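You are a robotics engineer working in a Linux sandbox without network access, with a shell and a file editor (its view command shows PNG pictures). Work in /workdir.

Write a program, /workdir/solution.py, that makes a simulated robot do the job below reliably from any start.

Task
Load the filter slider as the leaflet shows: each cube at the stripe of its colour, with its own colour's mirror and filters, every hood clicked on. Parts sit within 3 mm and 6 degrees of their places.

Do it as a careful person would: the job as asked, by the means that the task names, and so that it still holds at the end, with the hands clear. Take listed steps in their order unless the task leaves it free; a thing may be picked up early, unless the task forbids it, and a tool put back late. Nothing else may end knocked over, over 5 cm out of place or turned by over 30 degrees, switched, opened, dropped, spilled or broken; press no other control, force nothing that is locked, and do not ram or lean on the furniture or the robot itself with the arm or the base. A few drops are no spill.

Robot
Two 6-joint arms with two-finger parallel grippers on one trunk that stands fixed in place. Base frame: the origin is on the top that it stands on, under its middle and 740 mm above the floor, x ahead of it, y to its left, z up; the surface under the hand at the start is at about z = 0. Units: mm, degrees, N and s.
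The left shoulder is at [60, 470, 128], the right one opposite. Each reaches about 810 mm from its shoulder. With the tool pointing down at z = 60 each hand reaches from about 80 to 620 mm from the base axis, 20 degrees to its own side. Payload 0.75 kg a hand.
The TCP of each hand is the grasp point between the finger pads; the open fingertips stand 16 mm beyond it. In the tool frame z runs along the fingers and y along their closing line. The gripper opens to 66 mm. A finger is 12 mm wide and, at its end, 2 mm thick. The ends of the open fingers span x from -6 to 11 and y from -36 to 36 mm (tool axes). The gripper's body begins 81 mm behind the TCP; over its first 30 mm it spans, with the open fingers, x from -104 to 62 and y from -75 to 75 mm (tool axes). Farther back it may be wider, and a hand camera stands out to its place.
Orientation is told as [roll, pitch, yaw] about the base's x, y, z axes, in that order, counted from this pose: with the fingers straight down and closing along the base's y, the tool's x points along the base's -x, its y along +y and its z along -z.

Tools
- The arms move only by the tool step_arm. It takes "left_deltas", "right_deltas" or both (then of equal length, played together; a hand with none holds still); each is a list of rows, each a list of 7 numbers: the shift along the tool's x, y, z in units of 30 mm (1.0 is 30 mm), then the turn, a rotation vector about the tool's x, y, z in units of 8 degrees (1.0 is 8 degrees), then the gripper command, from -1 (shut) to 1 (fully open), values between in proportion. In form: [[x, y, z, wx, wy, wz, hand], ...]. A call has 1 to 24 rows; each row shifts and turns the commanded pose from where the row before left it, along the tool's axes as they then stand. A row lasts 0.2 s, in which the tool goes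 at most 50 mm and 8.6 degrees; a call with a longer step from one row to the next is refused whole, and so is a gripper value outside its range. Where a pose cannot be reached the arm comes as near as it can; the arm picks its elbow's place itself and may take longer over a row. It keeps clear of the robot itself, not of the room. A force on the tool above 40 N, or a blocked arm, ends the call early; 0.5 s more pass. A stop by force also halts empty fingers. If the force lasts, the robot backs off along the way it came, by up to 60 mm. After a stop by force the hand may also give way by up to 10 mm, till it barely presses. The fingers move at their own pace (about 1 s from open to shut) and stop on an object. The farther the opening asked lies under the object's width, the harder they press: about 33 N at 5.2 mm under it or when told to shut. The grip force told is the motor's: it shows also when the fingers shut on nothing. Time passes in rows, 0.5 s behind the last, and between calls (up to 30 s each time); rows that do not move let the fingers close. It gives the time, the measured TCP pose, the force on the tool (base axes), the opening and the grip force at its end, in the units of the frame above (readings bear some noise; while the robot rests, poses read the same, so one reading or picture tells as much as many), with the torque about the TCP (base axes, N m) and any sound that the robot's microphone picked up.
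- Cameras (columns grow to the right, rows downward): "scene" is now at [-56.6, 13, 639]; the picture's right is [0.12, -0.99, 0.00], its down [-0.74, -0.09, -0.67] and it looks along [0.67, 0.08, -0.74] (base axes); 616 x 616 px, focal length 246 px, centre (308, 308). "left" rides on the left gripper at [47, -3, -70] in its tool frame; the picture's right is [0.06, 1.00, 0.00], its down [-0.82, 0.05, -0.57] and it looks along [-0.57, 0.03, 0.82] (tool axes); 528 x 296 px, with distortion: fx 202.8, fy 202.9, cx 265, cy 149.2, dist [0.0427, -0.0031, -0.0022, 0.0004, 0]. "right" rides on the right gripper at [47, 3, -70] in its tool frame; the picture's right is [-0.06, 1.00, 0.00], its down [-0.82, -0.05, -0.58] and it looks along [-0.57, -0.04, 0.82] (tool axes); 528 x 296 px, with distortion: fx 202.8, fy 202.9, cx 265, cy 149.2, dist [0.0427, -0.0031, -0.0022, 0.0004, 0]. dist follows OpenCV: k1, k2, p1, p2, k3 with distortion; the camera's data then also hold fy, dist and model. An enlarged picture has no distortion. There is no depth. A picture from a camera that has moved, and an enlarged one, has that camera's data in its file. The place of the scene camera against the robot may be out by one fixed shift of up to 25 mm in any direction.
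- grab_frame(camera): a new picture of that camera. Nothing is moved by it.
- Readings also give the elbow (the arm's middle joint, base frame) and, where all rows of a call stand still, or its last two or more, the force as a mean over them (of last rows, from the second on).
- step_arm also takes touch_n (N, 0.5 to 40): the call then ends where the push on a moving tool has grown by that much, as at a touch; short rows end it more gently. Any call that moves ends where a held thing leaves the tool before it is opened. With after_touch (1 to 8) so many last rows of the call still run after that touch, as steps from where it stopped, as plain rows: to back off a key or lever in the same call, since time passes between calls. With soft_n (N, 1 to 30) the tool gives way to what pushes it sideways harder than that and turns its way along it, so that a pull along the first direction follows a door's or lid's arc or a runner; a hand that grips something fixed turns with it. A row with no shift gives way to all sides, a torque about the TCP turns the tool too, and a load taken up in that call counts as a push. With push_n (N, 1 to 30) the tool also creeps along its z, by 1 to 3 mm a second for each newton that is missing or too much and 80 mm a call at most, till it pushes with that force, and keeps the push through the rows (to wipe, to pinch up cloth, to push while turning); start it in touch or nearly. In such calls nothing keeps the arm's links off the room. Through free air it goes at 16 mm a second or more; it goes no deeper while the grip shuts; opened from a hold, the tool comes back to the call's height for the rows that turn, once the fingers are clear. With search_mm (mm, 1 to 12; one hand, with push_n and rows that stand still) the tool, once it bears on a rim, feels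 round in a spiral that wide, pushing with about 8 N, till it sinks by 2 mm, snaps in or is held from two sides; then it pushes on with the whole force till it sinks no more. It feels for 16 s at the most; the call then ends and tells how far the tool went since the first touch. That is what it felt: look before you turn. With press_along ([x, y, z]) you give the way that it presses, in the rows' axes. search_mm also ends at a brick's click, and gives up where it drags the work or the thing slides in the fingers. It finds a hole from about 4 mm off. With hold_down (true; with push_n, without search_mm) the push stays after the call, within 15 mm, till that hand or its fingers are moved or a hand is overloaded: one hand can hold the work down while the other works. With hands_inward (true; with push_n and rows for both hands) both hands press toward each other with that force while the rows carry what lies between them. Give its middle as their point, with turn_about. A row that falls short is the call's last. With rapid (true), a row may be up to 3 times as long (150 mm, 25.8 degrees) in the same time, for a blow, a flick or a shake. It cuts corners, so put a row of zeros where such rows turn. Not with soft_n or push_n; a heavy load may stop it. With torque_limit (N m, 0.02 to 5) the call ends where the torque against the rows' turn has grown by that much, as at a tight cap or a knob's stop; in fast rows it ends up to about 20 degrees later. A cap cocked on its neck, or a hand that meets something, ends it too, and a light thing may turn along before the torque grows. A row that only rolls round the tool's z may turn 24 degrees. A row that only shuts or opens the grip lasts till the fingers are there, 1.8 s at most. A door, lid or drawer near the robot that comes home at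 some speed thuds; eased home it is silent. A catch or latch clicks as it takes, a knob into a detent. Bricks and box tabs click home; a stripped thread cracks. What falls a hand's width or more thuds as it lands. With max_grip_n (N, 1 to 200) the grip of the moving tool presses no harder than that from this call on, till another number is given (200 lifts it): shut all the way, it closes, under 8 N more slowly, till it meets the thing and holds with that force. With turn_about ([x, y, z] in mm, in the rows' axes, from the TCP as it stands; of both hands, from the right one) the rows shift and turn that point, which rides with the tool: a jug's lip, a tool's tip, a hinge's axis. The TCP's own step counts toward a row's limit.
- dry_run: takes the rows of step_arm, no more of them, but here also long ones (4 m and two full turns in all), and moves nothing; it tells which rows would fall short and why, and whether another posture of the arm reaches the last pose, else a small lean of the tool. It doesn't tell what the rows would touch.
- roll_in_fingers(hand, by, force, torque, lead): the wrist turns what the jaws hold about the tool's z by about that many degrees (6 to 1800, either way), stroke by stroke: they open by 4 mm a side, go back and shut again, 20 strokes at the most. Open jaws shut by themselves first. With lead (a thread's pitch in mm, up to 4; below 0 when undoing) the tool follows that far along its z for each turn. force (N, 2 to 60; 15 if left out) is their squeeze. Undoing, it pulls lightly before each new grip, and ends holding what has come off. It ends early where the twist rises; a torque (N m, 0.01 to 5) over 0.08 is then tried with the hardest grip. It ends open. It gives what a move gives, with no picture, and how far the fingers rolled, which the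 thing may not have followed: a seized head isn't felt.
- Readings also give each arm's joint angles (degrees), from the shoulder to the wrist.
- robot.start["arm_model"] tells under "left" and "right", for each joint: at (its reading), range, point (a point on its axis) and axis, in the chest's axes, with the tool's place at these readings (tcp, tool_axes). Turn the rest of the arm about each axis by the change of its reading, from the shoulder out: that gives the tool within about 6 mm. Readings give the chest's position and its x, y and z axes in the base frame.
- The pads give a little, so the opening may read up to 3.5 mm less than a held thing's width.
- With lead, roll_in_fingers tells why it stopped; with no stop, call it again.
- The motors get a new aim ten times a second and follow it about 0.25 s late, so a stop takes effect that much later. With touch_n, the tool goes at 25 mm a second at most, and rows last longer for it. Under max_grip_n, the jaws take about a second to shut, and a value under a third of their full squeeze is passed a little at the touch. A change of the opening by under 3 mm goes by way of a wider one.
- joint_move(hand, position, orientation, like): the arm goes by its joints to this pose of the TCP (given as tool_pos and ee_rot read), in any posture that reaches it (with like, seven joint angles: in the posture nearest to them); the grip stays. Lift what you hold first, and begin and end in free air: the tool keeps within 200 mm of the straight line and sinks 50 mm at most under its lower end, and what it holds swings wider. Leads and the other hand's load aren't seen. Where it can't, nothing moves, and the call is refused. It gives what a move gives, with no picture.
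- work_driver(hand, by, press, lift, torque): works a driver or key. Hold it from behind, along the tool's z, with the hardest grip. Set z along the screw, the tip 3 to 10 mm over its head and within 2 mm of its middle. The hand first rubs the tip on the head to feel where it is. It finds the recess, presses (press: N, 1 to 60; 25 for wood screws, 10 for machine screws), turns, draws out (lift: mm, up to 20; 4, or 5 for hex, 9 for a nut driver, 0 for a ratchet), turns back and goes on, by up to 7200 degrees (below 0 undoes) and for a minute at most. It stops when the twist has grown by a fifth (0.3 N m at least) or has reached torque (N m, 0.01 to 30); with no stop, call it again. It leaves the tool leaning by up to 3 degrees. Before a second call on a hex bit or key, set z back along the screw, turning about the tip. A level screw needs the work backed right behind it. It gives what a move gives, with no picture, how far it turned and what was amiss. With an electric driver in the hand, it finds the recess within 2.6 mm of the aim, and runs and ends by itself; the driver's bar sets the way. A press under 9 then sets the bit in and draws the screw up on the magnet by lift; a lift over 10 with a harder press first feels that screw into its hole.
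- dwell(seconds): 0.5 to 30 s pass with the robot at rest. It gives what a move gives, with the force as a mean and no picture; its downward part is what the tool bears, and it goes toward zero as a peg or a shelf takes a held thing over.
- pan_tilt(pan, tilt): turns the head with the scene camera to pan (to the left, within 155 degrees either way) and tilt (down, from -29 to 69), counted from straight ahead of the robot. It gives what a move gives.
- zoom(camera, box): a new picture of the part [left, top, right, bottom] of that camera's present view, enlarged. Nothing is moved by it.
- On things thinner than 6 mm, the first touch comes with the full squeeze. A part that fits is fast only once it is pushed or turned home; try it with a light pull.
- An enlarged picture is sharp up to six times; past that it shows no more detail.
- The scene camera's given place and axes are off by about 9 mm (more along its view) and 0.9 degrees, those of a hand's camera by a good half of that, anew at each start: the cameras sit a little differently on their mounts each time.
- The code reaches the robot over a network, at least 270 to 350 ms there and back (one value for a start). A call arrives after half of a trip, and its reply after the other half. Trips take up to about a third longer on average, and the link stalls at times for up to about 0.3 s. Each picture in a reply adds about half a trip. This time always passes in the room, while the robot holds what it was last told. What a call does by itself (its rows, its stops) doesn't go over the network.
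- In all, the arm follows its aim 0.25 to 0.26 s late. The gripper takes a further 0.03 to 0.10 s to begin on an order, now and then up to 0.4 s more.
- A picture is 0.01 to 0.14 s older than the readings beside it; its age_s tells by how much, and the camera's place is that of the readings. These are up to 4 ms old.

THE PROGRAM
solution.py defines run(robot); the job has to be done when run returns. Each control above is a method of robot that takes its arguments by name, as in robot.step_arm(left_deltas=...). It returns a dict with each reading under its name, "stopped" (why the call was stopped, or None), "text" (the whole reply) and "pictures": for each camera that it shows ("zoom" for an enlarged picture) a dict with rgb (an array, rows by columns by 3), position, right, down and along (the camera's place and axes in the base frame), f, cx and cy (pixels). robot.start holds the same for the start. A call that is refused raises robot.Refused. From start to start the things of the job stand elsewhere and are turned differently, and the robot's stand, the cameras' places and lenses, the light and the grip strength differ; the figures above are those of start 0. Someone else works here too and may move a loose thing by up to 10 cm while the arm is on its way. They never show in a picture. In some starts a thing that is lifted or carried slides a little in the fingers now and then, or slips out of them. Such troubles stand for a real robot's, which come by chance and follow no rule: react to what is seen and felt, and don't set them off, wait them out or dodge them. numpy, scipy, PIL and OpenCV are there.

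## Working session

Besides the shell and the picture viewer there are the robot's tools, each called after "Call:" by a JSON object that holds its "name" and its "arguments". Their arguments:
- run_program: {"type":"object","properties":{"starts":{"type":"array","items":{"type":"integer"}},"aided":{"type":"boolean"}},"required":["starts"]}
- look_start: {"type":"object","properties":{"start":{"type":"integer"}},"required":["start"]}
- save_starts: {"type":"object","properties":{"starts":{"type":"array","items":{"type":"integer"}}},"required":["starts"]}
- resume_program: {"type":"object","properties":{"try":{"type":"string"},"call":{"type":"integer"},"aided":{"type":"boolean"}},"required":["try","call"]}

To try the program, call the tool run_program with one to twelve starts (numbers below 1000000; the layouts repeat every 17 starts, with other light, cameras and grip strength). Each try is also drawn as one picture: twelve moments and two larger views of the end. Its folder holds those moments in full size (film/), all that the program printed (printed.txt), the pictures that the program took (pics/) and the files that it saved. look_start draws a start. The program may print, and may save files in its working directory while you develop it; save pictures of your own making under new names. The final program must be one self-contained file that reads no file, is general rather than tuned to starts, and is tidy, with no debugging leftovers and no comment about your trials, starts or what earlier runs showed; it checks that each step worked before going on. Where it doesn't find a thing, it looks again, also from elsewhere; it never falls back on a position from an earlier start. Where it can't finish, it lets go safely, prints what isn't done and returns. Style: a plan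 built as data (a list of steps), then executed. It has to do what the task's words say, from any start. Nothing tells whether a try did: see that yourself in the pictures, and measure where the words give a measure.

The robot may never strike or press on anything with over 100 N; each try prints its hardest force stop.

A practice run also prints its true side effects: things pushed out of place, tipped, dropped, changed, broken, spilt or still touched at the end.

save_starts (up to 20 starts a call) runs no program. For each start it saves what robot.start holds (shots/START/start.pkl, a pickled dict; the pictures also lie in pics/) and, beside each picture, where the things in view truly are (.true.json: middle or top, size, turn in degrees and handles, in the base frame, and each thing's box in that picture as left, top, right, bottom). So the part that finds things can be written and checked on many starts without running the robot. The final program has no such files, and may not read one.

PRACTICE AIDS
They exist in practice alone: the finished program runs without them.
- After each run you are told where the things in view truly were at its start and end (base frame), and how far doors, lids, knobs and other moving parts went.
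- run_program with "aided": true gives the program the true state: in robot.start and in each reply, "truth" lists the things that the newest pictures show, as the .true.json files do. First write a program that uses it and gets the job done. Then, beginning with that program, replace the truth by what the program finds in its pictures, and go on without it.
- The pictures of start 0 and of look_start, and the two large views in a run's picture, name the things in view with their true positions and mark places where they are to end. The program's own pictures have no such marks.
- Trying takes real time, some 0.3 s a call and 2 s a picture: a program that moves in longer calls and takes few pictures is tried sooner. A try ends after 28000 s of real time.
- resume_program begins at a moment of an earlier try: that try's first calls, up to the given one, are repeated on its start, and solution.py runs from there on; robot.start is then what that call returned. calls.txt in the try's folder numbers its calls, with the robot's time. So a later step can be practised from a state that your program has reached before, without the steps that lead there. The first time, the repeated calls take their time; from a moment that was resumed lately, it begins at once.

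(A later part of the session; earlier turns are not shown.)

```bash
cd /workdir && cat src/e_world.py src/f_survey.py
```

```text
# ---------------------------------------------------------------- the things and where they are

SIZES = {'slider': (292, 84, 26), 'rack': (180, 132, 49), 'leaflet': (330, 422, 264), 'cube': (56, 56, CUBE_TOP),
         'hood': (56, 56, KNOB_TOP), **{kind: (*size, OPTIC_TOP) for kind, size in OPTICS.items()}}
SEAT_PLAY = {'cube': spread(0.6, 0.6, 0.4, 0.5, 0.5, 1.2), 'hood': spread(0.6, 0.6, 0.6, 0.7, 0.7, 1.2),
             **{kind: spread(0.6, 0.6, 0.5, 1.5, 1.2, 1.5) for kind in OPTICS}}
GRIP_PLAY = spread(1.2, 0.5, 1.5, 2.0, 3.0, 1.2)
SIGHTING_NOISE = spread(0.7, 0.7, 0.9, 0.4, 0.4, 0.4)
STANDING, FALLEN = spread(4, 4, 0.1, 0.05, 0.05, 1.5), spread(4, 4, 4, 5, 5, 5)
CLEAR_VIEW = 0.5
FINE = (1.5, 1.0, 0.7, 0.5, 0.4, 0.3)


class Thing:
    """A part on the table (no parent), in a seat of another part, or in a hand."""

    def __init__(self, kind, colour=None, local=None, parent=None):
        self.kind, self.colour, self.local, self.parent = kind, colour, local, parent
        self.home = local
        self.lost = local is None
        self.checked = self.clicked = False

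    def __str__(self):
        return f'{self.colour} {self.kind}' if self.colour else self.kind

    @property
    def pose(self):
        return self.local if self.parent is None else self.parent.pose @ self.local

    @property
    def root(self):
        return self.parent.root if isinstance(self.parent, Thing) else self

    @property
    def standing(self):
        return lean_of(self.pose) < 2 and abs(self.pose[2, 3]) < 2

    def corners(self, margin=0.0, where=None):
        length, width, height = SIZES[self.kind]
        outline = rectangle(length + 2 * margin, width + 2 * margin)
        return apply(self.pose if where is None else where, np.r_[lifted(outline, 0), lifted(outline, height)])


class World:
    """The things and the arms, with a Kalman filter over the arms' joint offsets and the things' poses.

    `chart` is the frame in which the scene camera sees the table; the filter learns how far that is out.
    """

    def __init__(self, robot):
        self.robot = robot
        self.arms = [Arm(robot, side) for side in SHOULDERS]
        self.slider, self.rack, self.leaflet = (Thing(kind) for kind in ('slider', 'rack', 'leaflet'))
        self.things = [self.slider, self.rack, self.leaflet]
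        self.things += [Thing('cube', colour) for colour in COLOURS] + [Thing('hood') for _ in COLOURS]
        self.pockets = {}
        self.chart = Thing('chart', local=np.eye(4))
        self.rows = {owner: np.arange(6) + 6 * k for k, owner in enumerate([*self.arms, self.chart])}
        self.doubt = np.diag(np.r_[np.full(12, 1.8), spread(15, 12, 0, 0, 0, 0.8)] ** 2)

    def put(self, thing, where, sigma, charted=False):
        """Notes that a thing is loose on the table, about at this pose (if `charted`, in the chart's frame)."""
        if thing not in self.rows:
            self.rows[thing] = len(self.doubt) + np.arange(6)
            self.doubt = np.pad(self.doubt, (0, 6))
        thing.parent, thing.local, thing.lost = None, self.chart.local @ where if charted else where, False
        rows, chart = self.rows[thing], self.rows[self.chart]
        tie = jacobian_of(lambda x: log(inv(where) @ exp(x) @ where), np.zeros(6), 1e-6) * charted
        self.doubt[rows] = tie @ self.doubt[chart]
        self.doubt[:, rows] = self.doubt[:, chart] @ tie.T
        self.doubt[rows, rows] += sigma ** 2

    def named(self, kind, colour=None):
        return [thing for thing in self.things if (thing.kind, thing.colour) == (kind, colour)]

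    def children(self, parent):
        return [thing for thing in self.things if thing.parent is parent]

    def held(self, arm):
        return next(iter(self.children(arm)), None)

    def loose(self):
        return [thing for thing in self.things if thing.parent is None and not thing.lost]

    def whole(self, thing, without=None):
        """The shape of a thing together with all that sits in it."""
        shape = Shape()
        shape.add(SHAPES[thing.kind], np.eye(4))
        for child in self.children(thing):
            if child is not without:
                shape.add(self.whole(child, without), child.local)
        return shape

    def linearised(self, arm, root):
        """The filter's rows that bear on how an arm sees a thing, and how that view changes with them."""
        def view(x):
            return inv(forward(arm.side, arm.joints + arm.offsets + x[:6])) @ root.pose @ exp(x[6:])

        back, rows = inv(view(np.zeros(12))), np.r_[self.rows[arm], self.rows[root]]
        slope = jacobian_of(lambda x: log(back @ view(x)), np.zeros(12), 1e-5)
        return rows, slope, slope @ self.doubt[np.ix_(rows, rows)] @ slope.T + np.diag(SIGHTING_NOISE ** 2)

    def unsure(self, arm, thing):
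        """The standard deviations of where an arm will find a thing."""
        return np.sqrt(np.diag(self.linearised(arm, thing.root)[2]))

    def learn(self, arm, root, seen):
        """Takes in that a thing on the table was seen at this pose."""
        miss = log(inv(root.pose) @ seen)
        rows, slope, expected = self.linearised(arm, root)
        if miss @ np.linalg.solve(expected, miss) > 25:
            self.put(root, root.pose, 6 * (STANDING if root.standing else FALLEN))
            rows, slope, expected = self.linearised(arm, root)
        gain = self.doubt[:, rows] @ slope.T @ np.linalg.inv(expected)
        self.doubt = self.doubt - gain @ expected @ gain.T
        change = gain @ miss
        for owner, own in self.rows.items():
            if isinstance(owner, Arm):
                owner.offsets = owner.offsets + change[own]
            elif owner.parent is None:
                owner.local = owner.local @ exp(change[own])

    def see_held(self, arm, picture):
        """Fits what a hand holds, searching between the fingers if it has slid there."""
        thing = self.held(arm)
        fingers = Body(finger_shape(arm.gap), arm.pose, matched=False, margin=1.5)
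        body = Body(SHAPES[thing.kind], thing.pose, GRIP_PLAY)
        fit([picture], [body, fingers], (2.5, 1.5, 1.0, 0.6))
        if body.share < 0.7:
            slid = Body(body.shape, thing.pose, GRIP_PLAY)
            moves = apply(turn('x', 90), disc(14, 1.5)) @ thing.local[:3, :3]
            swings = [inv(thing.local) @ turn('y', angle) @ thing.local for angle in steps_within(32, 4)]
            locate(picture, slid, [slid, fingers], moves, swings, 1.5)
            body = slid if slid.beats(body) else body
        if body.share < 0.4:
            raise Trouble(f'the {thing} does not show between the fingers')
        thing.local = inv(arm.pose) @ body.pose
        return Body(body.shape, body.pose, GRIP_PLAY, margin=1.5)

    def sight(self, arm, thing, points, guess):
        """A picture of a thing, and bodies: its base, itself, what the hand holds, and what else is in the way.

        The base is searched for, unless there is a `guess` of the thing's pose from a moment ago.
        """
        root = thing.root
        self.doubt[self.rows[arm], self.rows[arm]] += 0.08 ** 2
        sigma = self.unsure(arm, thing) + SIGHTING_NOISE
        radius = 8 + 2.5 * sigma[:2].max()
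        picture = arm.picture(thing.corners(radius) if points is None else points)
        inner = inv(root.pose) @ thing.pose
        base = Body(self.whole(root), root.pose if guess is None else guess @ inv(inner), sigma)
        others = [Body(finger_shape(arm.gap), arm.pose, matched=False, margin=1.5)]
        others += [Body(self.whole(other), other.pose, matched=False, margin=3.0) for other in self.loose()
                   if other is not root and norm((other.pose - thing.pose)[:2, 3]) < 220 and radius < 30]
        load = [self.see_held(arm, picture)] if self.held(arm) else []
        if guess is None:
            variants = [flat(0, 0, yaw, lift) for yaw in steps_within(2.5 * sigma[5] / DEG, 3.0)
                        for lift in steps_within(2.5 * sigma[2], 10.0)]
            cover = [Body(body.shape, body.pose, matched=False, margin=2.0) for body in load]
            step = 2.0 if radius < 30 else 3.0
            locate(picture, base, [base] + others + cover, disc(radius, step), variants, step)
        if thing is root:
            return picture, base, base, load, others
        base.shape = self.whole(root, thing)
        return picture, base, Body(self.whole(thing), inner, SEAT_PLAY[thing.kind], base), load, others

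    def see(self, arm, thing, points=None, guess=None):
        """Pictures a thing, with what the hand holds, and returns its pose in the frame of the arm's pose."""
        picture, base, body, load, others = self.sight(arm, thing, points, guess)
        bodies = list(dict.fromkeys([base, body]))
        fit([picture], bodies + load + others, FINE)
        share = sum(part.found for part in bodies) / max(sum(part.seen for part in bodies), 30.0)
        if share < CLEAR_VIEW or (guess is None and body.share < 0.4):
            raise Trouble(f'the {thing} does not show where it was expected')
        in_hand = inv(arm.pose) @ body.pose
        for held in load:
            self.held(arm).local = inv(arm.pose) @ held.pose
        self.learn(arm, thing.root, base.pose)
        return arm.pose @ in_hand

    def see_seated(self, arm, thing):
        """Pictures a thing in its seat; returns its pose against where it should be, or None if it does not show."""
        picture, base, body, _, others = self.sight(arm, thing, thing.corners(30), None)
        fit([picture], [base, Body(body.shape, body.pose, matched=False, margin=3.0)] + others, FINE)
        if base.share < CLEAR_VIEW:
            raise Trouble(f'the {thing.root} does not show where it was expected')
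        base.sigma, base.matched = None, False
        raised = Body(body.shape, body.guess, body.sigma * (1.5, 1.5, 4, 3, 3, 1), base)
        locate(picture, raised, [raised, base] + others, np.outer(np.arange(3, 31, 1.5), (0, 0, 1)), [np.eye(4)], 1.5)
        fit([picture], [body, base] + others, FINE)
        self.learn(arm, thing.root, base.pose)
        best = raised if raised.beats(body) else body
        return inv(body.guess) @ best.local if best.share > CLEAR_VIEW else None
# ---------------------------------------------------------------- the view from the scene camera

TABLE = np.stack(np.meshgrid(np.arange(30.0, 720, 3), np.arange(-620.0, 620, 3), indexing='ij'), -1)
ROBOT = Body(robot_shape(), np.eye(4), matched=False, margin=12.0)
SEARCH_AREAS = {'slider': ((270, 80), 240, np.arange(0, 360, 5)), 'rack': ((320, 320), 270, np.arange(0, 180, 5)),
                'leaflet': ((500, 100), 330, steps_within(30, 3))}


def overview(robot):
    """The table in one large picture, pieced together from enlarged ones brought to the same brightness."""
    whole = robot.grab_frame(camera='scene')['pictures']['scene']['rgb']
    side, tiles, gains = len(whole) // 4, [], []
    for top, left in itertools.product(range(side, 4 * side, side), range(0, 4 * side, side)):
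        tiles.append(enlarged(robot, 'scene', (left, top, left + side, top + side)))
        small = cv2.resize(tiles[-1].rgb, (side, side), interpolation=cv2.INTER_AREA) + 1.0
        part = whole[top:top + side, left:left + side] + 1.0
        usable = np.maximum(small, part).max(2) < 245
        gains.append(np.median((part / small)[usable]) if usable.any() else 1.0)
    even = [cv2.convertScaleAbs(tile.rgb, alpha=gain / max(gains)) for tile, gain in zip(tiles, gains)]
    picture = tiles[0]
    picture.rgb = np.vstack([np.hstack(even[k:k + 4]) for k in (0, 4, 8)])
    picture.size = np.array(picture.rgb.shape[1::-1])
    return picture


def tints(rgb):
    """How far red, green and blue each stand out above the other two; over 1 counts as that colour."""
    return rgb / (np.maximum(np.roll(rgb, 1, -1), np.roll(rgb, 2, -1)) + 5) / (1.3, 1.1, 1.1)


def rack_with_tabs():
    shape, tab = rack_shape(), Shape(2.0)
    tab.block(rectangle(16, 6), OPTIC_SHOULDER, OPTIC_TOP, foot=0)
    for place in RACK_PLACES:
        shape.add(tab, place)
    return shape


class Survey:
    """One look at the whole table, which puts all that is loose on the chart."""

    def __init__(self, world, eye):
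        self.world = world
        self.picture = overview(world.robot)
        self.picture.eye = self.picture.told if eye is None else eye
        self.levelled = eye is not None
        self.found = {}
        for thing in [thing for thing in world.things if thing.parent is None]:
            body = self.stays(thing) or (self.fixture(thing) if thing.kind in SEARCH_AREAS else self.part(thing))
            thing.lost = body is None
            if body:
                self.found[thing] = body
                if eye is None and thing.kind != 'leaflet':
                    self.level()
        for thing, body in self.found.items():
            where = body.pose
            if lean_of(where) < 4 and abs(where[2, 3]) < 8:
                world.put(thing, flat(*where[:2, 3], yaw_of(where)), STANDING, charted=True)
            else:
                world.put(thing, where, FALLEN, charted=True)

    def covers(self):
        return [ROBOT] + [Body(body.shape, body.pose, matched=False, margin=2.0) for body in self.found.values()]

    def search(self, thing, where, radius, variants, step, shape=None):
        """The best fit of a thing round a pose; a coarse search is followed by a fine one."""
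        body = Body(shape or self.world.whole(thing), where, spread(5, 5, 3 if self.levelled else 20, 1, 1, 4))
        corners = np.concatenate([thing.corners(0, where @ variant) for variant in variants])
        part = self.picture.part(np.concatenate([corners + aside for aside in lifted(circle(radius + 25), 0)]))
        locate(part, body, [body] + self.covers(), disc(radius, step), variants, step, 5)
        if step > 3:
            where = flat(*body.pose[:2, 3], yaw_of(body.pose)) if self.levelled else body.pose
            return self.search(thing, where, 14, [turn('z', yaw) for yaw in steps_within(6, 2)], 2.5, shape)
        taken = any(norm(body.pose[:3, 3] - other.pose[:3, 3]) < 20 for other in self.found.values())
        return body if body.share > 0.6 and body.seen > 30 and not taken else None

    def stays(self, thing):
        """The thing, if it is still where it was."""
        if thing.lost or not thing.standing:
            return None
        body = self.search(thing, inv(self.world.chart.local) @ thing.pose, 9, [np.eye(4)], 3.0)
        return body if body and body.share > 0.75 else None

    def fixture(self, thing):
        middle, radius, yaws = SEARCH_AREAS[thing.kind]
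        if thing.local is not None:
            last = inv(self.world.chart.local) @ thing.pose
            middle, radius, yaws = last[:2, 3], 140, yaw_of(last) + steps_within(60, 4)
        shape = rack_with_tabs() if thing.local is None and thing.kind == 'rack' else None
        return self.search(thing, shift(*middle), radius, [turn('z', yaw) for yaw in yaws], 7.0, shape)

    def spots(self, colour, size, height):
        """Places, best first, where a patch about `size` mm wide has this colour (None: is dark)."""
        points = np.dstack([TABLE, np.full(TABLE.shape[:2], height)])
        rgb = self.picture.colours(points)
        tint = tints(rgb)
        if colour:
            mask = tint[..., COLOURS.index(colour)] > 1
        else:
            mask = (rgb.max(-1) < 0.5 * np.median(rgb.max(-1))) & (tint.max(-1) < 1)
        mask[mask] = ~hidden(points[mask], self.picture.eye[:3, 3], self.covers())
        inner, outer = (cv2.GaussianBlur(mask.astype(np.float32), (0, 0), size / part) for part in (9, 4))
        filled = inner - outer
        for _ in range(6):
            best = np.unravel_index(filled.argmax(), filled.shape)
            if filled[best] > 0.12:
                yield TABLE[best]
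            filled[np.linalg.norm(TABLE - TABLE[best], axis=-1) < 0.8 * size] = 0

    def part(self, thing):
        yaws, best = np.arange(0, 90 if thing.kind == 'hood' else 360, 7.5), None
        for spot in self.spots(thing.colour, 56, 22.0):
            body = self.search(thing, shift(*spot), 24, [turn('z', yaw) for yaw in yaws], 3.0)
            if body and (best is None or body.share > best.share):
                best = body
            if best and best.share > 0.8:
                break
        return best

    def level(self):
        """Corrects the camera's height and tilt so that what was found stands on the table."""
        eye = self.picture.eye[:3, 3]
        table = Body(None, pose(eye), spread(0.01, 0.01, 15, 1, 1, 0.001))
        bodies = []
        for body in self.found.values():
            foot = eye + (body.pose[:3, 3] - eye) * eye[2] / (eye[2] - body.pose[2, 3])
            bodies.append(Body(body.shape, flat(*(foot - eye)[:2], yaw_of(body.pose), -eye[2]),
                               spread(20, 20, 0.05, 0.01, 0.01, 3), table))
        part = self.picture.part(np.concatenate([thing.corners(20, body.pose) for thing, body in self.found.items()]))
        fit([part], [table] + bodies, (6, 4, 2.5, 1.5, 1.0, 0.7))
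        back = pose(eye) @ inv(table.pose)
        self.picture.eye, self.levelled = back @ self.picture.eye, True
        for body, levelled in zip(self.found.values(), bodies):
            body.local = back @ levelled.pose

    def tint_along(self, a, b, where):
        """The mean tints along a line, given in the frame `where`."""
        return tints(self.picture.colours(apply(where, np.linspace(a, b, 20)))).mean(0)

    def read_colours(self):
        """Reads the stripes' colours, and which optic stands in which place of the rack."""
        world = self.world
        slider, rack = self.found[world.slider].pose, self.found[world.rack].pose
        stripes = [self.tint_along((-18, 0, 0), (18, 0, 0), slider @ stripe) for stripe in STRIPES]
        for k, colour in zip(*linear_sum_assignment(stripes, maximize=True)):
            world.pockets[COLOURS[colour]] = POCKETS[k]
        scores = []
        for place in RACK_PLACES:
            bodies = [Body(SHAPES[kind], rack @ place, spread(0.7, 0.7, 0.7, 0.5, 0.5, 0.5)) for kind in OPTICS]
            for body in bodies:
                fit([self.picture], [body, Body(SHAPES['rack'], rack, matched=False)], (1.5, 1.0, 0.7, 0.5))
            tint = self.tint_along((-6, 0, 40), (6, 0, 40), rack @ place)
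            scores.append([body.share + 2 * (k == tint.argmax()) for body in bodies for k in range(3)])
        optics = list(itertools.product(OPTICS, COLOURS))
        for place, optic in zip(*linear_sum_assignment(scores, maximize=True)):
            world.things.append(Thing(*optics[optic], RACK_PLACES[place], world.rack))
```

```bash
cd /workdir && cat src/g_plan.py src/h_job.py dev/hooks.py
```

```text
# ---------------------------------------------------------------- choosing grips and ways

Grip = namedtuple('Grip', 'tip width opening release cost')
Leg = namedtuple('Leg', 'arm grip host seat cost')
PALM = palm_hull()
PLANNED_STRETCH = 584.0
RELAY_COST = 1.6


def grips_of(kind):
    """The ways to hold a part: the fingertips' pose in its frame, its width there, and the openings to use."""
    if kind in OPTICS:
        thickness = OPTICS[kind][1]
        pinches = [(yaw, 34, thickness, 22, 11, 0.0) for yaw in (0, 180)]
        pinches += [(yaw, 34, 16, 30, 22, 0.7) for yaw in (90, 270)]
    else:
        pinches = [(yaw, 16 if kind == 'cube' else 9, 56, 66, 66, 0.0) for yaw in (0, 90, 180, 270)]
    return [Grip(flat(0, 0, yaw, height) @ turn('y', tilt) @ DOWN, *rest)
            for yaw, height, *rest in pinches for tilt in steps_within(32, 8)]


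def gap_between(shape, where, room):
    """The least distance between a shape at a pose and the things in the room, the table included."""
    points = apply(where, shape.points)
    near = room.points[np.abs(room.points - where[:3, 3]).max(1) < 280]
    return min(points[:, 2].min(), room.distances(points).min(),
               shape.distances(apply(inv(where), near)).min(initial=np.inf))


class Planner:
    """Chooses how to move one thing (or an empty hand) among all the others as they stand now."""

    def __init__(self, world, thing=None):
        self.world, self.thing = world, thing
        self.room = Shape()
        self.room.add(ROBOT.shape, np.eye(4))
        for other in world.loose():
            if other is not thing:
                self.room.add(world.whole(other, thing), other.pose)
        self.fingers = functools.cache(finger_hull)

    def strain(self, arm, tip, gap, rise):
        """How awkward it is to bring the fingertips straight down to a pose; infinite if it cannot be done."""
        lean = 180 - lean_of(tip)
        stretch = norm(wrist_from(arm.side, shift(z=rise) @ tip))
        if lean > 55 or stretch > PLANNED_STRETCH:
            return np.inf
        q = inverse(arm.side, tip)
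        travel = np.minimum(q - JOINT_RANGE[0], JOINT_RANGE[1] - q).min()
        if travel < 8:
            return np.inf
        fingers, palm = gap_between(self.fingers(gap), tip, self.room), gap_between(PALM, tip, self.room)
        if fingers < 1.5 or palm < 3:
            return np.inf
        tight = np.clip([1 - fingers / 8, 1 - palm / 35, 1 - travel / 25, (stretch - 555) / 40], 0, None)
        return (lean / 20) ** 2 + tight ** 2 @ (1.0, 2.0, 1.0, 0.5) + (q[5] / 600) ** 2

    def holds(self, where, taking):
        """All arms and grips that can take the thing at a pose, or leave it there, with their strain."""
        options = [(self.strain(arm, where @ grip.tip, grip.opening if taking else grip.release, 25 if taking else 40)
                    + grip.cost, arm, grip) for arm in self.world.arms for grip in grips_of(self.thing.kind)]
        return sorted((option for option in options if option[0] < np.inf), key=lambda option: option[0])

    def cheapest(self, holds, where, taking):
        """The least total strain of these holds when they are also used at another pose."""
        best = (np.inf, None, None)
        for cost, arm, grip in holds:
            if cost + ((180 - lean_of(where @ grip.tip)) / 20) ** 2 < best[0]:
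                cost += self.strain(arm, where @ grip.tip, grip.opening if taking else grip.release, 40)
                best = min(best, (cost, arm, grip), key=lambda option: option[0])
        return best

    def free_spots(self, count):
        """Clear places on the table; those that both arms reach come first."""
        grid = np.array([(x, y, 10.0) for x in range(110, 420, 20) for y in range(-400, 420, 20)])
        space = self.room.distances(grid)
        far = np.max([np.linalg.norm(grid[:, :2] - shoulder[:2], axis=1) for shoulder in SHOULDERS.values()], axis=0)
        spots = []
        for k in np.argsort(np.maximum(far, 540) - 1.5 * np.minimum(space, 75)):
            if space[k] > 52 and len(spots) < count and all(norm(grid[k, :2] - spot) > 45 for spot in spots):
                spots.append(grid[k, :2])
        return spots

    def rests(self):
        """Where the thing may wait between two grips: (host or None for the table, pose there)."""
        if self.thing.kind in OPTICS:
            return [(self.world.rack, self.thing.home)]
        return [(None, flat(*spot, yaw)) for spot in self.free_spots(8) for yaw in range(0, 180, 30)]

    def next_leg(self, host, seat, in_hand=None):
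        """The first leg of the best way to a seat: straight there, or to a rest for another grip."""
        start = [(0.0, *in_hand)] if in_hand else self.holds(self.thing.pose, True)
        cost, arm, grip = self.cheapest(start, host.pose @ seat, False)
        best = Leg(arm, grip, host, seat, cost)
        finish = self.holds(host.pose @ seat, False)
        if not start or not finish or cost <= start[0][0] + finish[0][0] + RELAY_COST:
            return best
        for rest_host, rest in self.rests():
            where = rest if rest_host is None else rest_host.pose @ rest
            cost, arm, grip = self.cheapest(start, where, False)
            if cost + RELAY_COST + finish[0][0] < best.cost:
                cost += RELAY_COST + self.cheapest(finish, where, True)[0]
                best = min(best, Leg(arm, grip, rest_host, rest, cost), key=lambda leg: leg.cost)
        return best

    def viewpoints(self, thing):
        """Empty hands and poses from which a thing shows obliquely: the handiest from each of four sides."""
        corners, best = thing.corners(), []
        for yaw in yaw_of(thing.pose) + np.arange(45, 360, 90):
            options = []
            for arm, tilt in itertools.product(self.world.arms, (0, -15, 15, -30, 30)):
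                tip = flat(*corners.mean(0)[:2], yaw, corners[:, 2].max() + 30) @ turn('y', tilt) @ DOWN @ shift(35)
                effort = np.abs(inverse(arm.side, tip) - arm.joints) @ (3, 1, 1, 1, 1, 1) / 120
                options.append((np.inf if self.world.held(arm) else self.strain(arm, tip, 66, 0) + effort, arm, tip))
            best.append(min(options, key=lambda option: option[0]))
        return [(arm, tip) for cost, arm, tip in sorted(best, key=lambda option: option[0]) if cost < np.inf]

    def way(self, arm, goal, margin):
        """Stops on a way to a pose: up, over by the lowest way that keeps the margin, and down."""
        hand = Shape()
        held = self.world.held(arm)
        for shape, where in [(PALM, np.eye(4)), (finger_hull(arm.opening), np.eye(4))] + (
                [(SHAPES[held.kind], held.local)] if held else []):
            hand.add(shape, where)
        start, best = arm.pose, (-np.inf, None)
        for height, back in itertools.product(range(60, 260, 20), (0, 90, 180)):
            up, over = (leaned(arm.side, shift(z=max(0.0, height - tip[2, 3])) @ tip) for tip in (start, goal))
            stops = [up, over]
            if back:
                middle = between(arm.side, up, over, [0.5])[0]
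                stops.insert(1, leaned(arm.side, shift(max(-back, 150 - middle[0, 3])) @ middle))
            gap = np.inf
            for a, b in zip(stops, stops[1:]):
                for tip in between(arm.side, a, b, np.linspace(0, 1, 13)):
                    if gap > best[0]:
                        gap = min(gap, gap_between(hand, tip, self.room))
            if gap > best[0] + 2:
                best = (gap, stops + [goal])
            if gap >= margin:
                break
        return best[1]
# ---------------------------------------------------------------- the job

Step = namedtuple('Step', 'kind colour')
PLAN = [Step(kind, colour) for kind in ('cube', 'mirror', 'narrow filter', 'wide filter', 'hood') for colour in COLOURS]
RIMS = {'slider': (5,), 'rack': (13,), 'cube': (30,)}
HOOD_RIMS = (21, 6)
ALIGNED = spread(0.6, 0.6, 2.2, 1.0, 1.0, 0.8)
SEATED = spread(2.0, 2.0, 1.8, 4.0, 4.0, 4.0)
NUDGES = np.array([(0, 0), (0, 0), (1, 0), (-1, 0), (0, 0.8), (0, -0.8)])
TRIES = 12


class Job:
    """Carries out the steps, and sorts things out when one goes wrong."""

    def __init__(self, robot):
        self.robot = robot
        self.world = World(robot)
        self.eye = None
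        self.busy = None
        self.grip = None

    # ------------------------------------------------------------ looking round

    def begin(self):
        for arm in self.world.arms:
            arm.anchor(max(0.0, 240 - arm.pose[2, 3]))
            arm.move(parking(arm))
        for arm in self.world.arms:
            if not arm.find_fingers():
                raise Trouble(f'the {arm.side} fingers do not show in their camera')
        self.robot.pan_tilt(pan=0, tilt=48)
        survey = Survey(self.world, None)
        self.eye = survey.picture.eye
        if self.world.slider.lost or self.world.rack.lost or self.world.leaflet.lost:
            raise Trouble('the slider, the rack or the leaflet does not show')
        survey.read_colours()

    def use(self, arm):
        """Parks the arm that worked last, unless it is this one."""
        if self.busy not in (arm, None):
            self.travel(self.busy, parking(self.busy))
        self.busy = arm

    def travel(self, arm, goal, margin=20.0):
        goal = leaned(arm.side, goal)
        for stop in Planner(self.world).way(arm, goal, margin):
            if np.abs(log(inv(arm.pose) @ stop) / spread(4, 4, 4, 2, 2, 2)).max() > 1:
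                arm.move(stop)

    def approach(self, arm, thing, tip):
        """Brings the hand to where it has a good view of a thing that it is to reach at the pose `tip`."""
        self.use(arm)
        doubt = 2 * self.world.unsure(arm, thing)[2]
        self.travel(arm, shift(z=doubt) @ tip, 18 + doubt)

    # ------------------------------------------------------------ taking and leaving

    def take(self, arm, thing, grip):
        world = self.world
        above = thing.corners()[:, 2].max() - (thing.pose @ grip.tip)[2, 3] + 4
        arm.opening = grip.opening
        self.approach(arm, thing, shift(z=above + 55) @ thing.pose @ grip.tip @ shift(20))
        seen = world.see(arm, thing, None if thing.parent is None else thing.corners(60))
        arm.move(leaned(arm.side, shift(z=above + 12) @ seen @ grip.tip), 20)
        seen = world.see(arm, thing, thing.corners(12, seen), seen)
        arm.move(shift(z=above) @ seen @ grip.tip, 10)
        arm.settle(shift(z=above) @ seen @ grip.tip, spread(1, 1, 2.5, 1.2, 1.2, 1))
        seen = world.see(arm, thing, thing.corners(12, seen), seen)
        arm.move(seen @ grip.tip, 8)
        arm.settle(seen @ grip.tip, spread(1.2, 0.8, 1.2, 1.2, 1.2, 1))
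        arm.grip(0.0)
        if not grip.width - 3.6 < arm.gap < grip.width + 1.5:
            width = arm.gap
            arm.grip(grip.opening)
            raise Trouble(f'the fingers closed to {width} mm on the {thing}')
        slack = log(inv(seen @ grip.tip) @ arm.pose) * (1, 0, 1, 1, 1, 0)
        thing.parent, thing.local, self.grip = arm, inv(grip.tip @ exp(slack)), grip
        thing.checked = thing.clicked = False
        arm.move(leaned(arm.side, shift(z=40) @ arm.pose), 8, free=False)
        world.see_held(arm, arm.picture(thing.corners(12)))

    def lower(self, arm, thing, where, pace, free=False):
        arm.move(where @ inv(thing.local), pace, free)

    def insert(self, arm, thing, host, seat):
        """Lines the held thing up over each rim of its seat in turn, pushes it home and lets go."""
        world = self.world
        rims = HOOD_RIMS if thing.kind == 'hood' else RIMS[host.kind]

        def at(height, aside=(0, 0)):
            return seen @ seat @ shift(*aside, height)

        def look():
            return world.see(arm, host, np.r_[thing.corners(4), thing.corners(16, at(rims[0]))[:4]], seen)

        seen = host.pose
        self.approach(arm, host, at(rims[0] + 40) @ inv(thing.local))
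        seen = world.see(arm, host, np.r_[thing.corners(4), thing.corners(45, at(0))])
        arm.move(leaned(arm.side, at(rims[0] + 16) @ inv(thing.local)), 20)
        seen, arm.heard = look(), False
        for rim in rims:
            drift = np.zeros(2)
            for nudge in NUDGES:
                aside = nudge - drift
                self.lower(arm, thing, at(rim + 4, aside), 6, True)
                for _ in range(4):
                    arm.settle(at(rim + 4, aside), ALIGNED, thing.local, 8)
                    seen = look()
                    if np.abs(log(inv(at(rim + 4, aside)) @ thing.pose) / ALIGNED).max() < 1.3:
                        break
                self.lower(arm, thing, at(rim - 6, aside), 2)
                seen = look()
                reached = (inv(at(0, aside)) @ thing.pose)[:3, 3]
                if reached[2] < rim - 2:
                    break
                drift = np.clip(0.6 * reached[:2], -1.2, 1.2)
            else:
                raise Trouble(f'the {thing} does not go into its place')
        for press in (3, 6, 9, 12) if thing.kind == 'hood' else (1,):
            self.lower(arm, thing, at(-press), 3)
            if arm.heard:
                break
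        thing.clicked = arm.heard
        self.let_go(arm, thing, host, seat)

    def lay(self, arm, thing, where):
        self.use(arm)
        self.travel(arm, shift(z=30) @ where @ inv(thing.local))
        self.world.see_held(arm, arm.picture(thing.corners(12)))
        self.lower(arm, thing, shift(z=6) @ where, 8, True)
        self.lower(arm, thing, shift(z=-2) @ where, 3)
        self.let_go(arm, thing, None, where)

    def let_go(self, arm, thing, host, seat):
        if host is None:
            self.world.put(thing, seat, STANDING)
        else:
            thing.parent, thing.local = host, seat
        arm.relax()
        arm.grip(self.grip.release)
        arm.move(leaned(arm.side, shift(z=36) @ arm.pose), 8, free=False)

    def inspect(self, thing):
        """Looks at a thing that was put in its seat, from other sides too if it does not seem to be home."""
        sightings = []
        for arm, tip in Planner(self.world).viewpoints(thing)[:3]:
            arm.opening = 66.0
            self.approach(arm, thing, tip)
            off = self.world.see_seated(arm, thing)
            if off is not None and is_small(off):
                thing.checked = True
                return
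            sightings += [] if off is None else [off]
        if len(sightings) < 2:
            thing.parent, thing.local, thing.lost = None, thing.pose, True
            raise Trouble(f'the {thing} does not show in its seat')
        thing.local, thing.checked = thing.local @ sightings[-1], True

    # ------------------------------------------------------------ steps

    def seat_for(self, step):
        if step.kind == 'cube':
            return self.world.slider, self.world.pockets[step.colour]
        return self.world.named('cube', step.colour)[0], HOOD_SEAT if step.kind == 'hood' else SLOTS[step.kind]

    def part_for(self, step):
        """The step's part; of the hoods the one that is there already, else a held one, else the nearest."""
        if step.kind != 'hood':
            return self.world.named(*step)[0]
        cube = self.seat_for(step)[0]
        hoods = [hood for hood in self.world.named('hood') if hood.parent is cube or not isinstance(hood.parent, Thing)]
        return min(hoods, key=lambda hood: (hood.parent is None, hood.lost, hood.lost or norm((hood.pose - cube.pose)[:, 3])))

    def is_done(self, step):
        thing, (host, seat) = self.part_for(step), self.seat_for(step)
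        return (thing.parent is host and thing.checked and (thing.clicked or thing.kind != 'hood')
                and is_small(inv(seat) @ thing.local))

    def advance(self, step):
        """Brings the step's part one leg nearer to its seat."""
        thing, (host, seat) = self.part_for(step), self.seat_for(step)
        for missing in (thing, host.root):
            if missing.lost:
                raise Trouble(f'the {missing} is not in sight')
        if thing.parent is host and not thing.checked:
            return self.inspect(thing)
        held = isinstance(thing.parent, Arm)
        in_hand = (thing.parent, self.grip._replace(tip=inv(thing.local))) if held else None
        leg = Planner(self.world, thing).next_leg(host, seat, in_hand)
        if leg.cost == np.inf:
            raise Trouble(f'there is no way to bring the {thing} to its place')
        if not held:
            self.take(leg.arm, thing, leg.grip)
        if leg.host is None:
            self.lay(leg.arm, thing, leg.seat)
        else:
            self.insert(leg.arm, thing, leg.host, leg.seat)

    def regroup(self):
        """Backs off upward, notes what has left the hand, parks and looks at the table anew."""
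        arm = self.busy
        if arm:
            arm.move(leaned(arm.side, shift(z=40) @ arm.pose), 8, free=False)
            thing = self.world.held(arm)
            if thing and arm.gap < 0.4 * self.grip.width:
                thing.parent, thing.local, thing.lost = None, thing.pose, True
            self.use(None)
            arm.anchor()
        Survey(self.world, self.eye)

    def do(self, step):
        """Works at a step until it is seen to be done; tells whether it is."""
        troubled = False
        for _ in range(TRIES):
            try:
                if troubled:
                    self.regroup()
                    troubled = False
                self.advance(step)
            except (Trouble, self.robot.Refused) as trouble:
                print(f'{step.colour} {step.kind}: {trouble}')
                troubled = True
            if self.is_done(step):
                return True
        return False


def is_small(offset):
    return np.abs(log(offset) / SEATED).max() < 1


def parking(arm):
    return shift(260, 1.1 * SHOULDERS[arm.side][1], 290) @ DOWN


def run(robot):
    job = Job(robot)
    job.begin()
    for k, step in enumerate(PLAN):
        if not job.do(step):
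            print('Not done:', ', '.join(f'{colour} {kind}' for kind, colour in PLAN[k:]))
            break
    job.use(None)
# ---- dev hooks
import sys as _sys; _sys.path.insert(0,'/workdir/dev')
import devlog as _dl, os as _os
np.set_printoptions(precision=2,suppress=True,linewidth=200)
_last={}; _n=[0]
_print=print; _txt=[]
def print(*a,**k):
    if not _txt: _txt.append(open('dev.txt','w'))
    _print(*a,**k,file=_txt[0],flush=True)
    if a and isinstance(a[0],str) and a[0][:1].isalpha(): _print('t=%d'%_last.get('t',0),*a,**k)
_fit0=fit
def fit(pictures,bodies,*a,**k):
    _fit0(pictures,bodies,*a,**k); _last['fit']=(pictures[0],bodies)
def _draw(pic,bodies,scale=1.5,text=''):
    im=cv2.resize(pic.rgb,None,fx=scale,fy=scale,interpolation=cv2.INTER_CUBIC)
    for b in bodies:
        if not b.matched: continue
        i,l,uv,n,side=edge_samples(pic,b,bodies)
        if not len(i): continue
        off,tr=seek_edges(pic,uv,n,side,3)
        for p,o,t in zip(uv,off,tr):
            cv2.circle(im,tuple(np.rint(((p+.5)*scale-.5)*16).astype(int)),16,(255,255,0) if t>.25 and abs(o)<1.1 else (255,0,255),-1,cv2.LINE_AA,4)
    for c,w in (((0,0,0),3),((255,255,255),1)): cv2.putText(im,text,(4,16),0,.5,c,w,cv2.LINE_AA)
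    return im
def _save(tag):
    if 'fit' not in _last: return
    _os.makedirs('ov',exist_ok=True); _n[0]+=1; pic,bodies=_last['fit']
    t='%d %s '%(_n[0],tag)+' '.join('%d/%d'%(b.found,b.seen) for b in bodies if b.matched)
    cv2.imwrite('ov/%03d.jpg'%_n[0],_draw(pic,bodies,text=t)[...,::-1],[cv2.IMWRITE_JPEG_QUALITY,88]); return t
def _tw(T): e=log(T); return np.r_[e[:3],e[3:]/DEG]
def _wrap(cls,name):
    f0=getattr(cls,name)
    def f(self,*a,**k):
        try: return f0(self,*a,**k)
        finally: print('     ',_save(name+' '+' '.join(str(x) for x in a if isinstance(x,Thing))),_state())
    setattr(cls,name,f)
def _snap(w):
    ix=lambda o:None if o is None else ('arm',w.arms.index(o)) if isinstance(o,Arm) else 'chart' if o is w.chart else w.things.index(o)
    return dict(arms=[{k:copy.deepcopy(v) for k,v in vars(a).items() if k not in('robot','lens','reply')} for a in w.arms],
        things=[dict(vars(t),parent=ix(t.parent)) for t in w.things],rows=[(ix(o),r) for o,r in w.rows.items()],doubt=w.doubt.copy(),chart=w.chart.local,pockets=w.pockets)
def _case(cls,name):
    f0=getattr(cls,name)
    def f(self,arm,thing,*a):
        self.robot.note('case',dict(fn=name,n=_n[0]+1,world=_snap(self),arm=self.arms.index(arm),thing=self.things.index(thing),args=a))
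        r=f0(self,arm,thing,*a)
        if name=='see_seated': print('     SEAT',None if r is None else _tw(r),thing.clicked,_last.get('beats'))
        return r
    setattr(cls,name,f)
_beats0=Body.beats
def _beats(self,o):
    _last['beats']='%d/%d vs %d/%d'%(self.found,self.seen,o.found,o.seen); return _beats0(self,o)
Body.beats=_beats
_held0=World.see_held
def _held(self,arm,picture):
    t=self.held(arm); b=t.local; _last['beats']=None
    try: return _held0(self,arm,picture)
    finally:
        d=_tw(inv(b)@t.local)
        if _last['beats'] or np.abs(d).max()>1.5: print('       HELD change',d,_last['beats'])
World.see_held=_held
for _m in ('see','see_seated'): _case(World,_m); _wrap(World,_m)
_send0=Arm.send
def _send(self,aims):
    b=self.joints.copy()
    try: _send0(self,aims)
    finally:
        _last['t']=self.reply['time']; _last['arm']=self
        self.robot.note('send',dict(side=self.side,aims=np.array(aims),before=b,after=self.joints.copy(),offsets=self.offsets.copy()))
        for l in self.reply['text'].split('\n'):
            if 'sound' in l or 'click' in l or 'heard' in l: print('    SOUND',l)
Arm.send=_send

def _state():
    a=_last['arm']; return 't %.0f gap %.1f F %s'%(a.reply['time'],a.gap,a.reply[a.side+'_force'])
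def _trace(cls,name,after=None):
    f0=getattr(cls,name)
    def f(self,*a,**k):
        print('  >',name,*[str(x) if isinstance(x,Thing) else x.side if isinstance(x,Arm) else 'lean %.0f w %d'%(180-lean_of(x.tip),x.width) if isinstance(x,Grip) else ' '.join(x) if isinstance(x,Step) else '' for x in a],'t=%d'%_last.get('t',0))
        r=f0(self,*a,**k)
        if after: after(self,*a)
        return r
    setattr(cls,name,f)
_trace(Job,'do'); _trace(Job,'take',lambda s,arm,t,g:print('     held',_save('held'),_tw(g.tip@t.local),'gap',arm.gap,'offsets',arm.offsets))
_trace(Job,'insert'); _trace(Job,'lay'); _trace(Job,'inspect')
_trace(Job,'regroup',lambda s:print('     map',[(str(t),'lost' if t.lost else t.pose[:3,3].round().tolist()) for t in s.world.things if t.parent is None]))
_lower0=Job.lower
def _lower(self,arm,thing,where,*a):
    _lower0(self,arm,thing,where,*a); print('       lower miss',_tw(inv(where)@thing.pose),_state())
Job.lower=_lower
_settle0=Arm.settle
def _settle(self,goal,tol,tool=np.eye(4),tries=6):
    t0=self.reply['time']; ok=_settle0(self,goal,tol,tool,tries); print('       settle',ok,'%.0fs'%(self.reply['time']-t0),_tw(inv(goal)@self.pose@tool)); return ok
Arm.settle=_settle
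_do1=Job.do
def _do(self,step):
    ok=_do1(self,step)
    if not ok: print('FAILED',step)
    return ok or (step.kind!='cube' and not any(self.world.held(a) for a in self.world.arms))
Job.do=_do
_run0=run
def run(robot): _run0(_dl.Recorder(robot))
```

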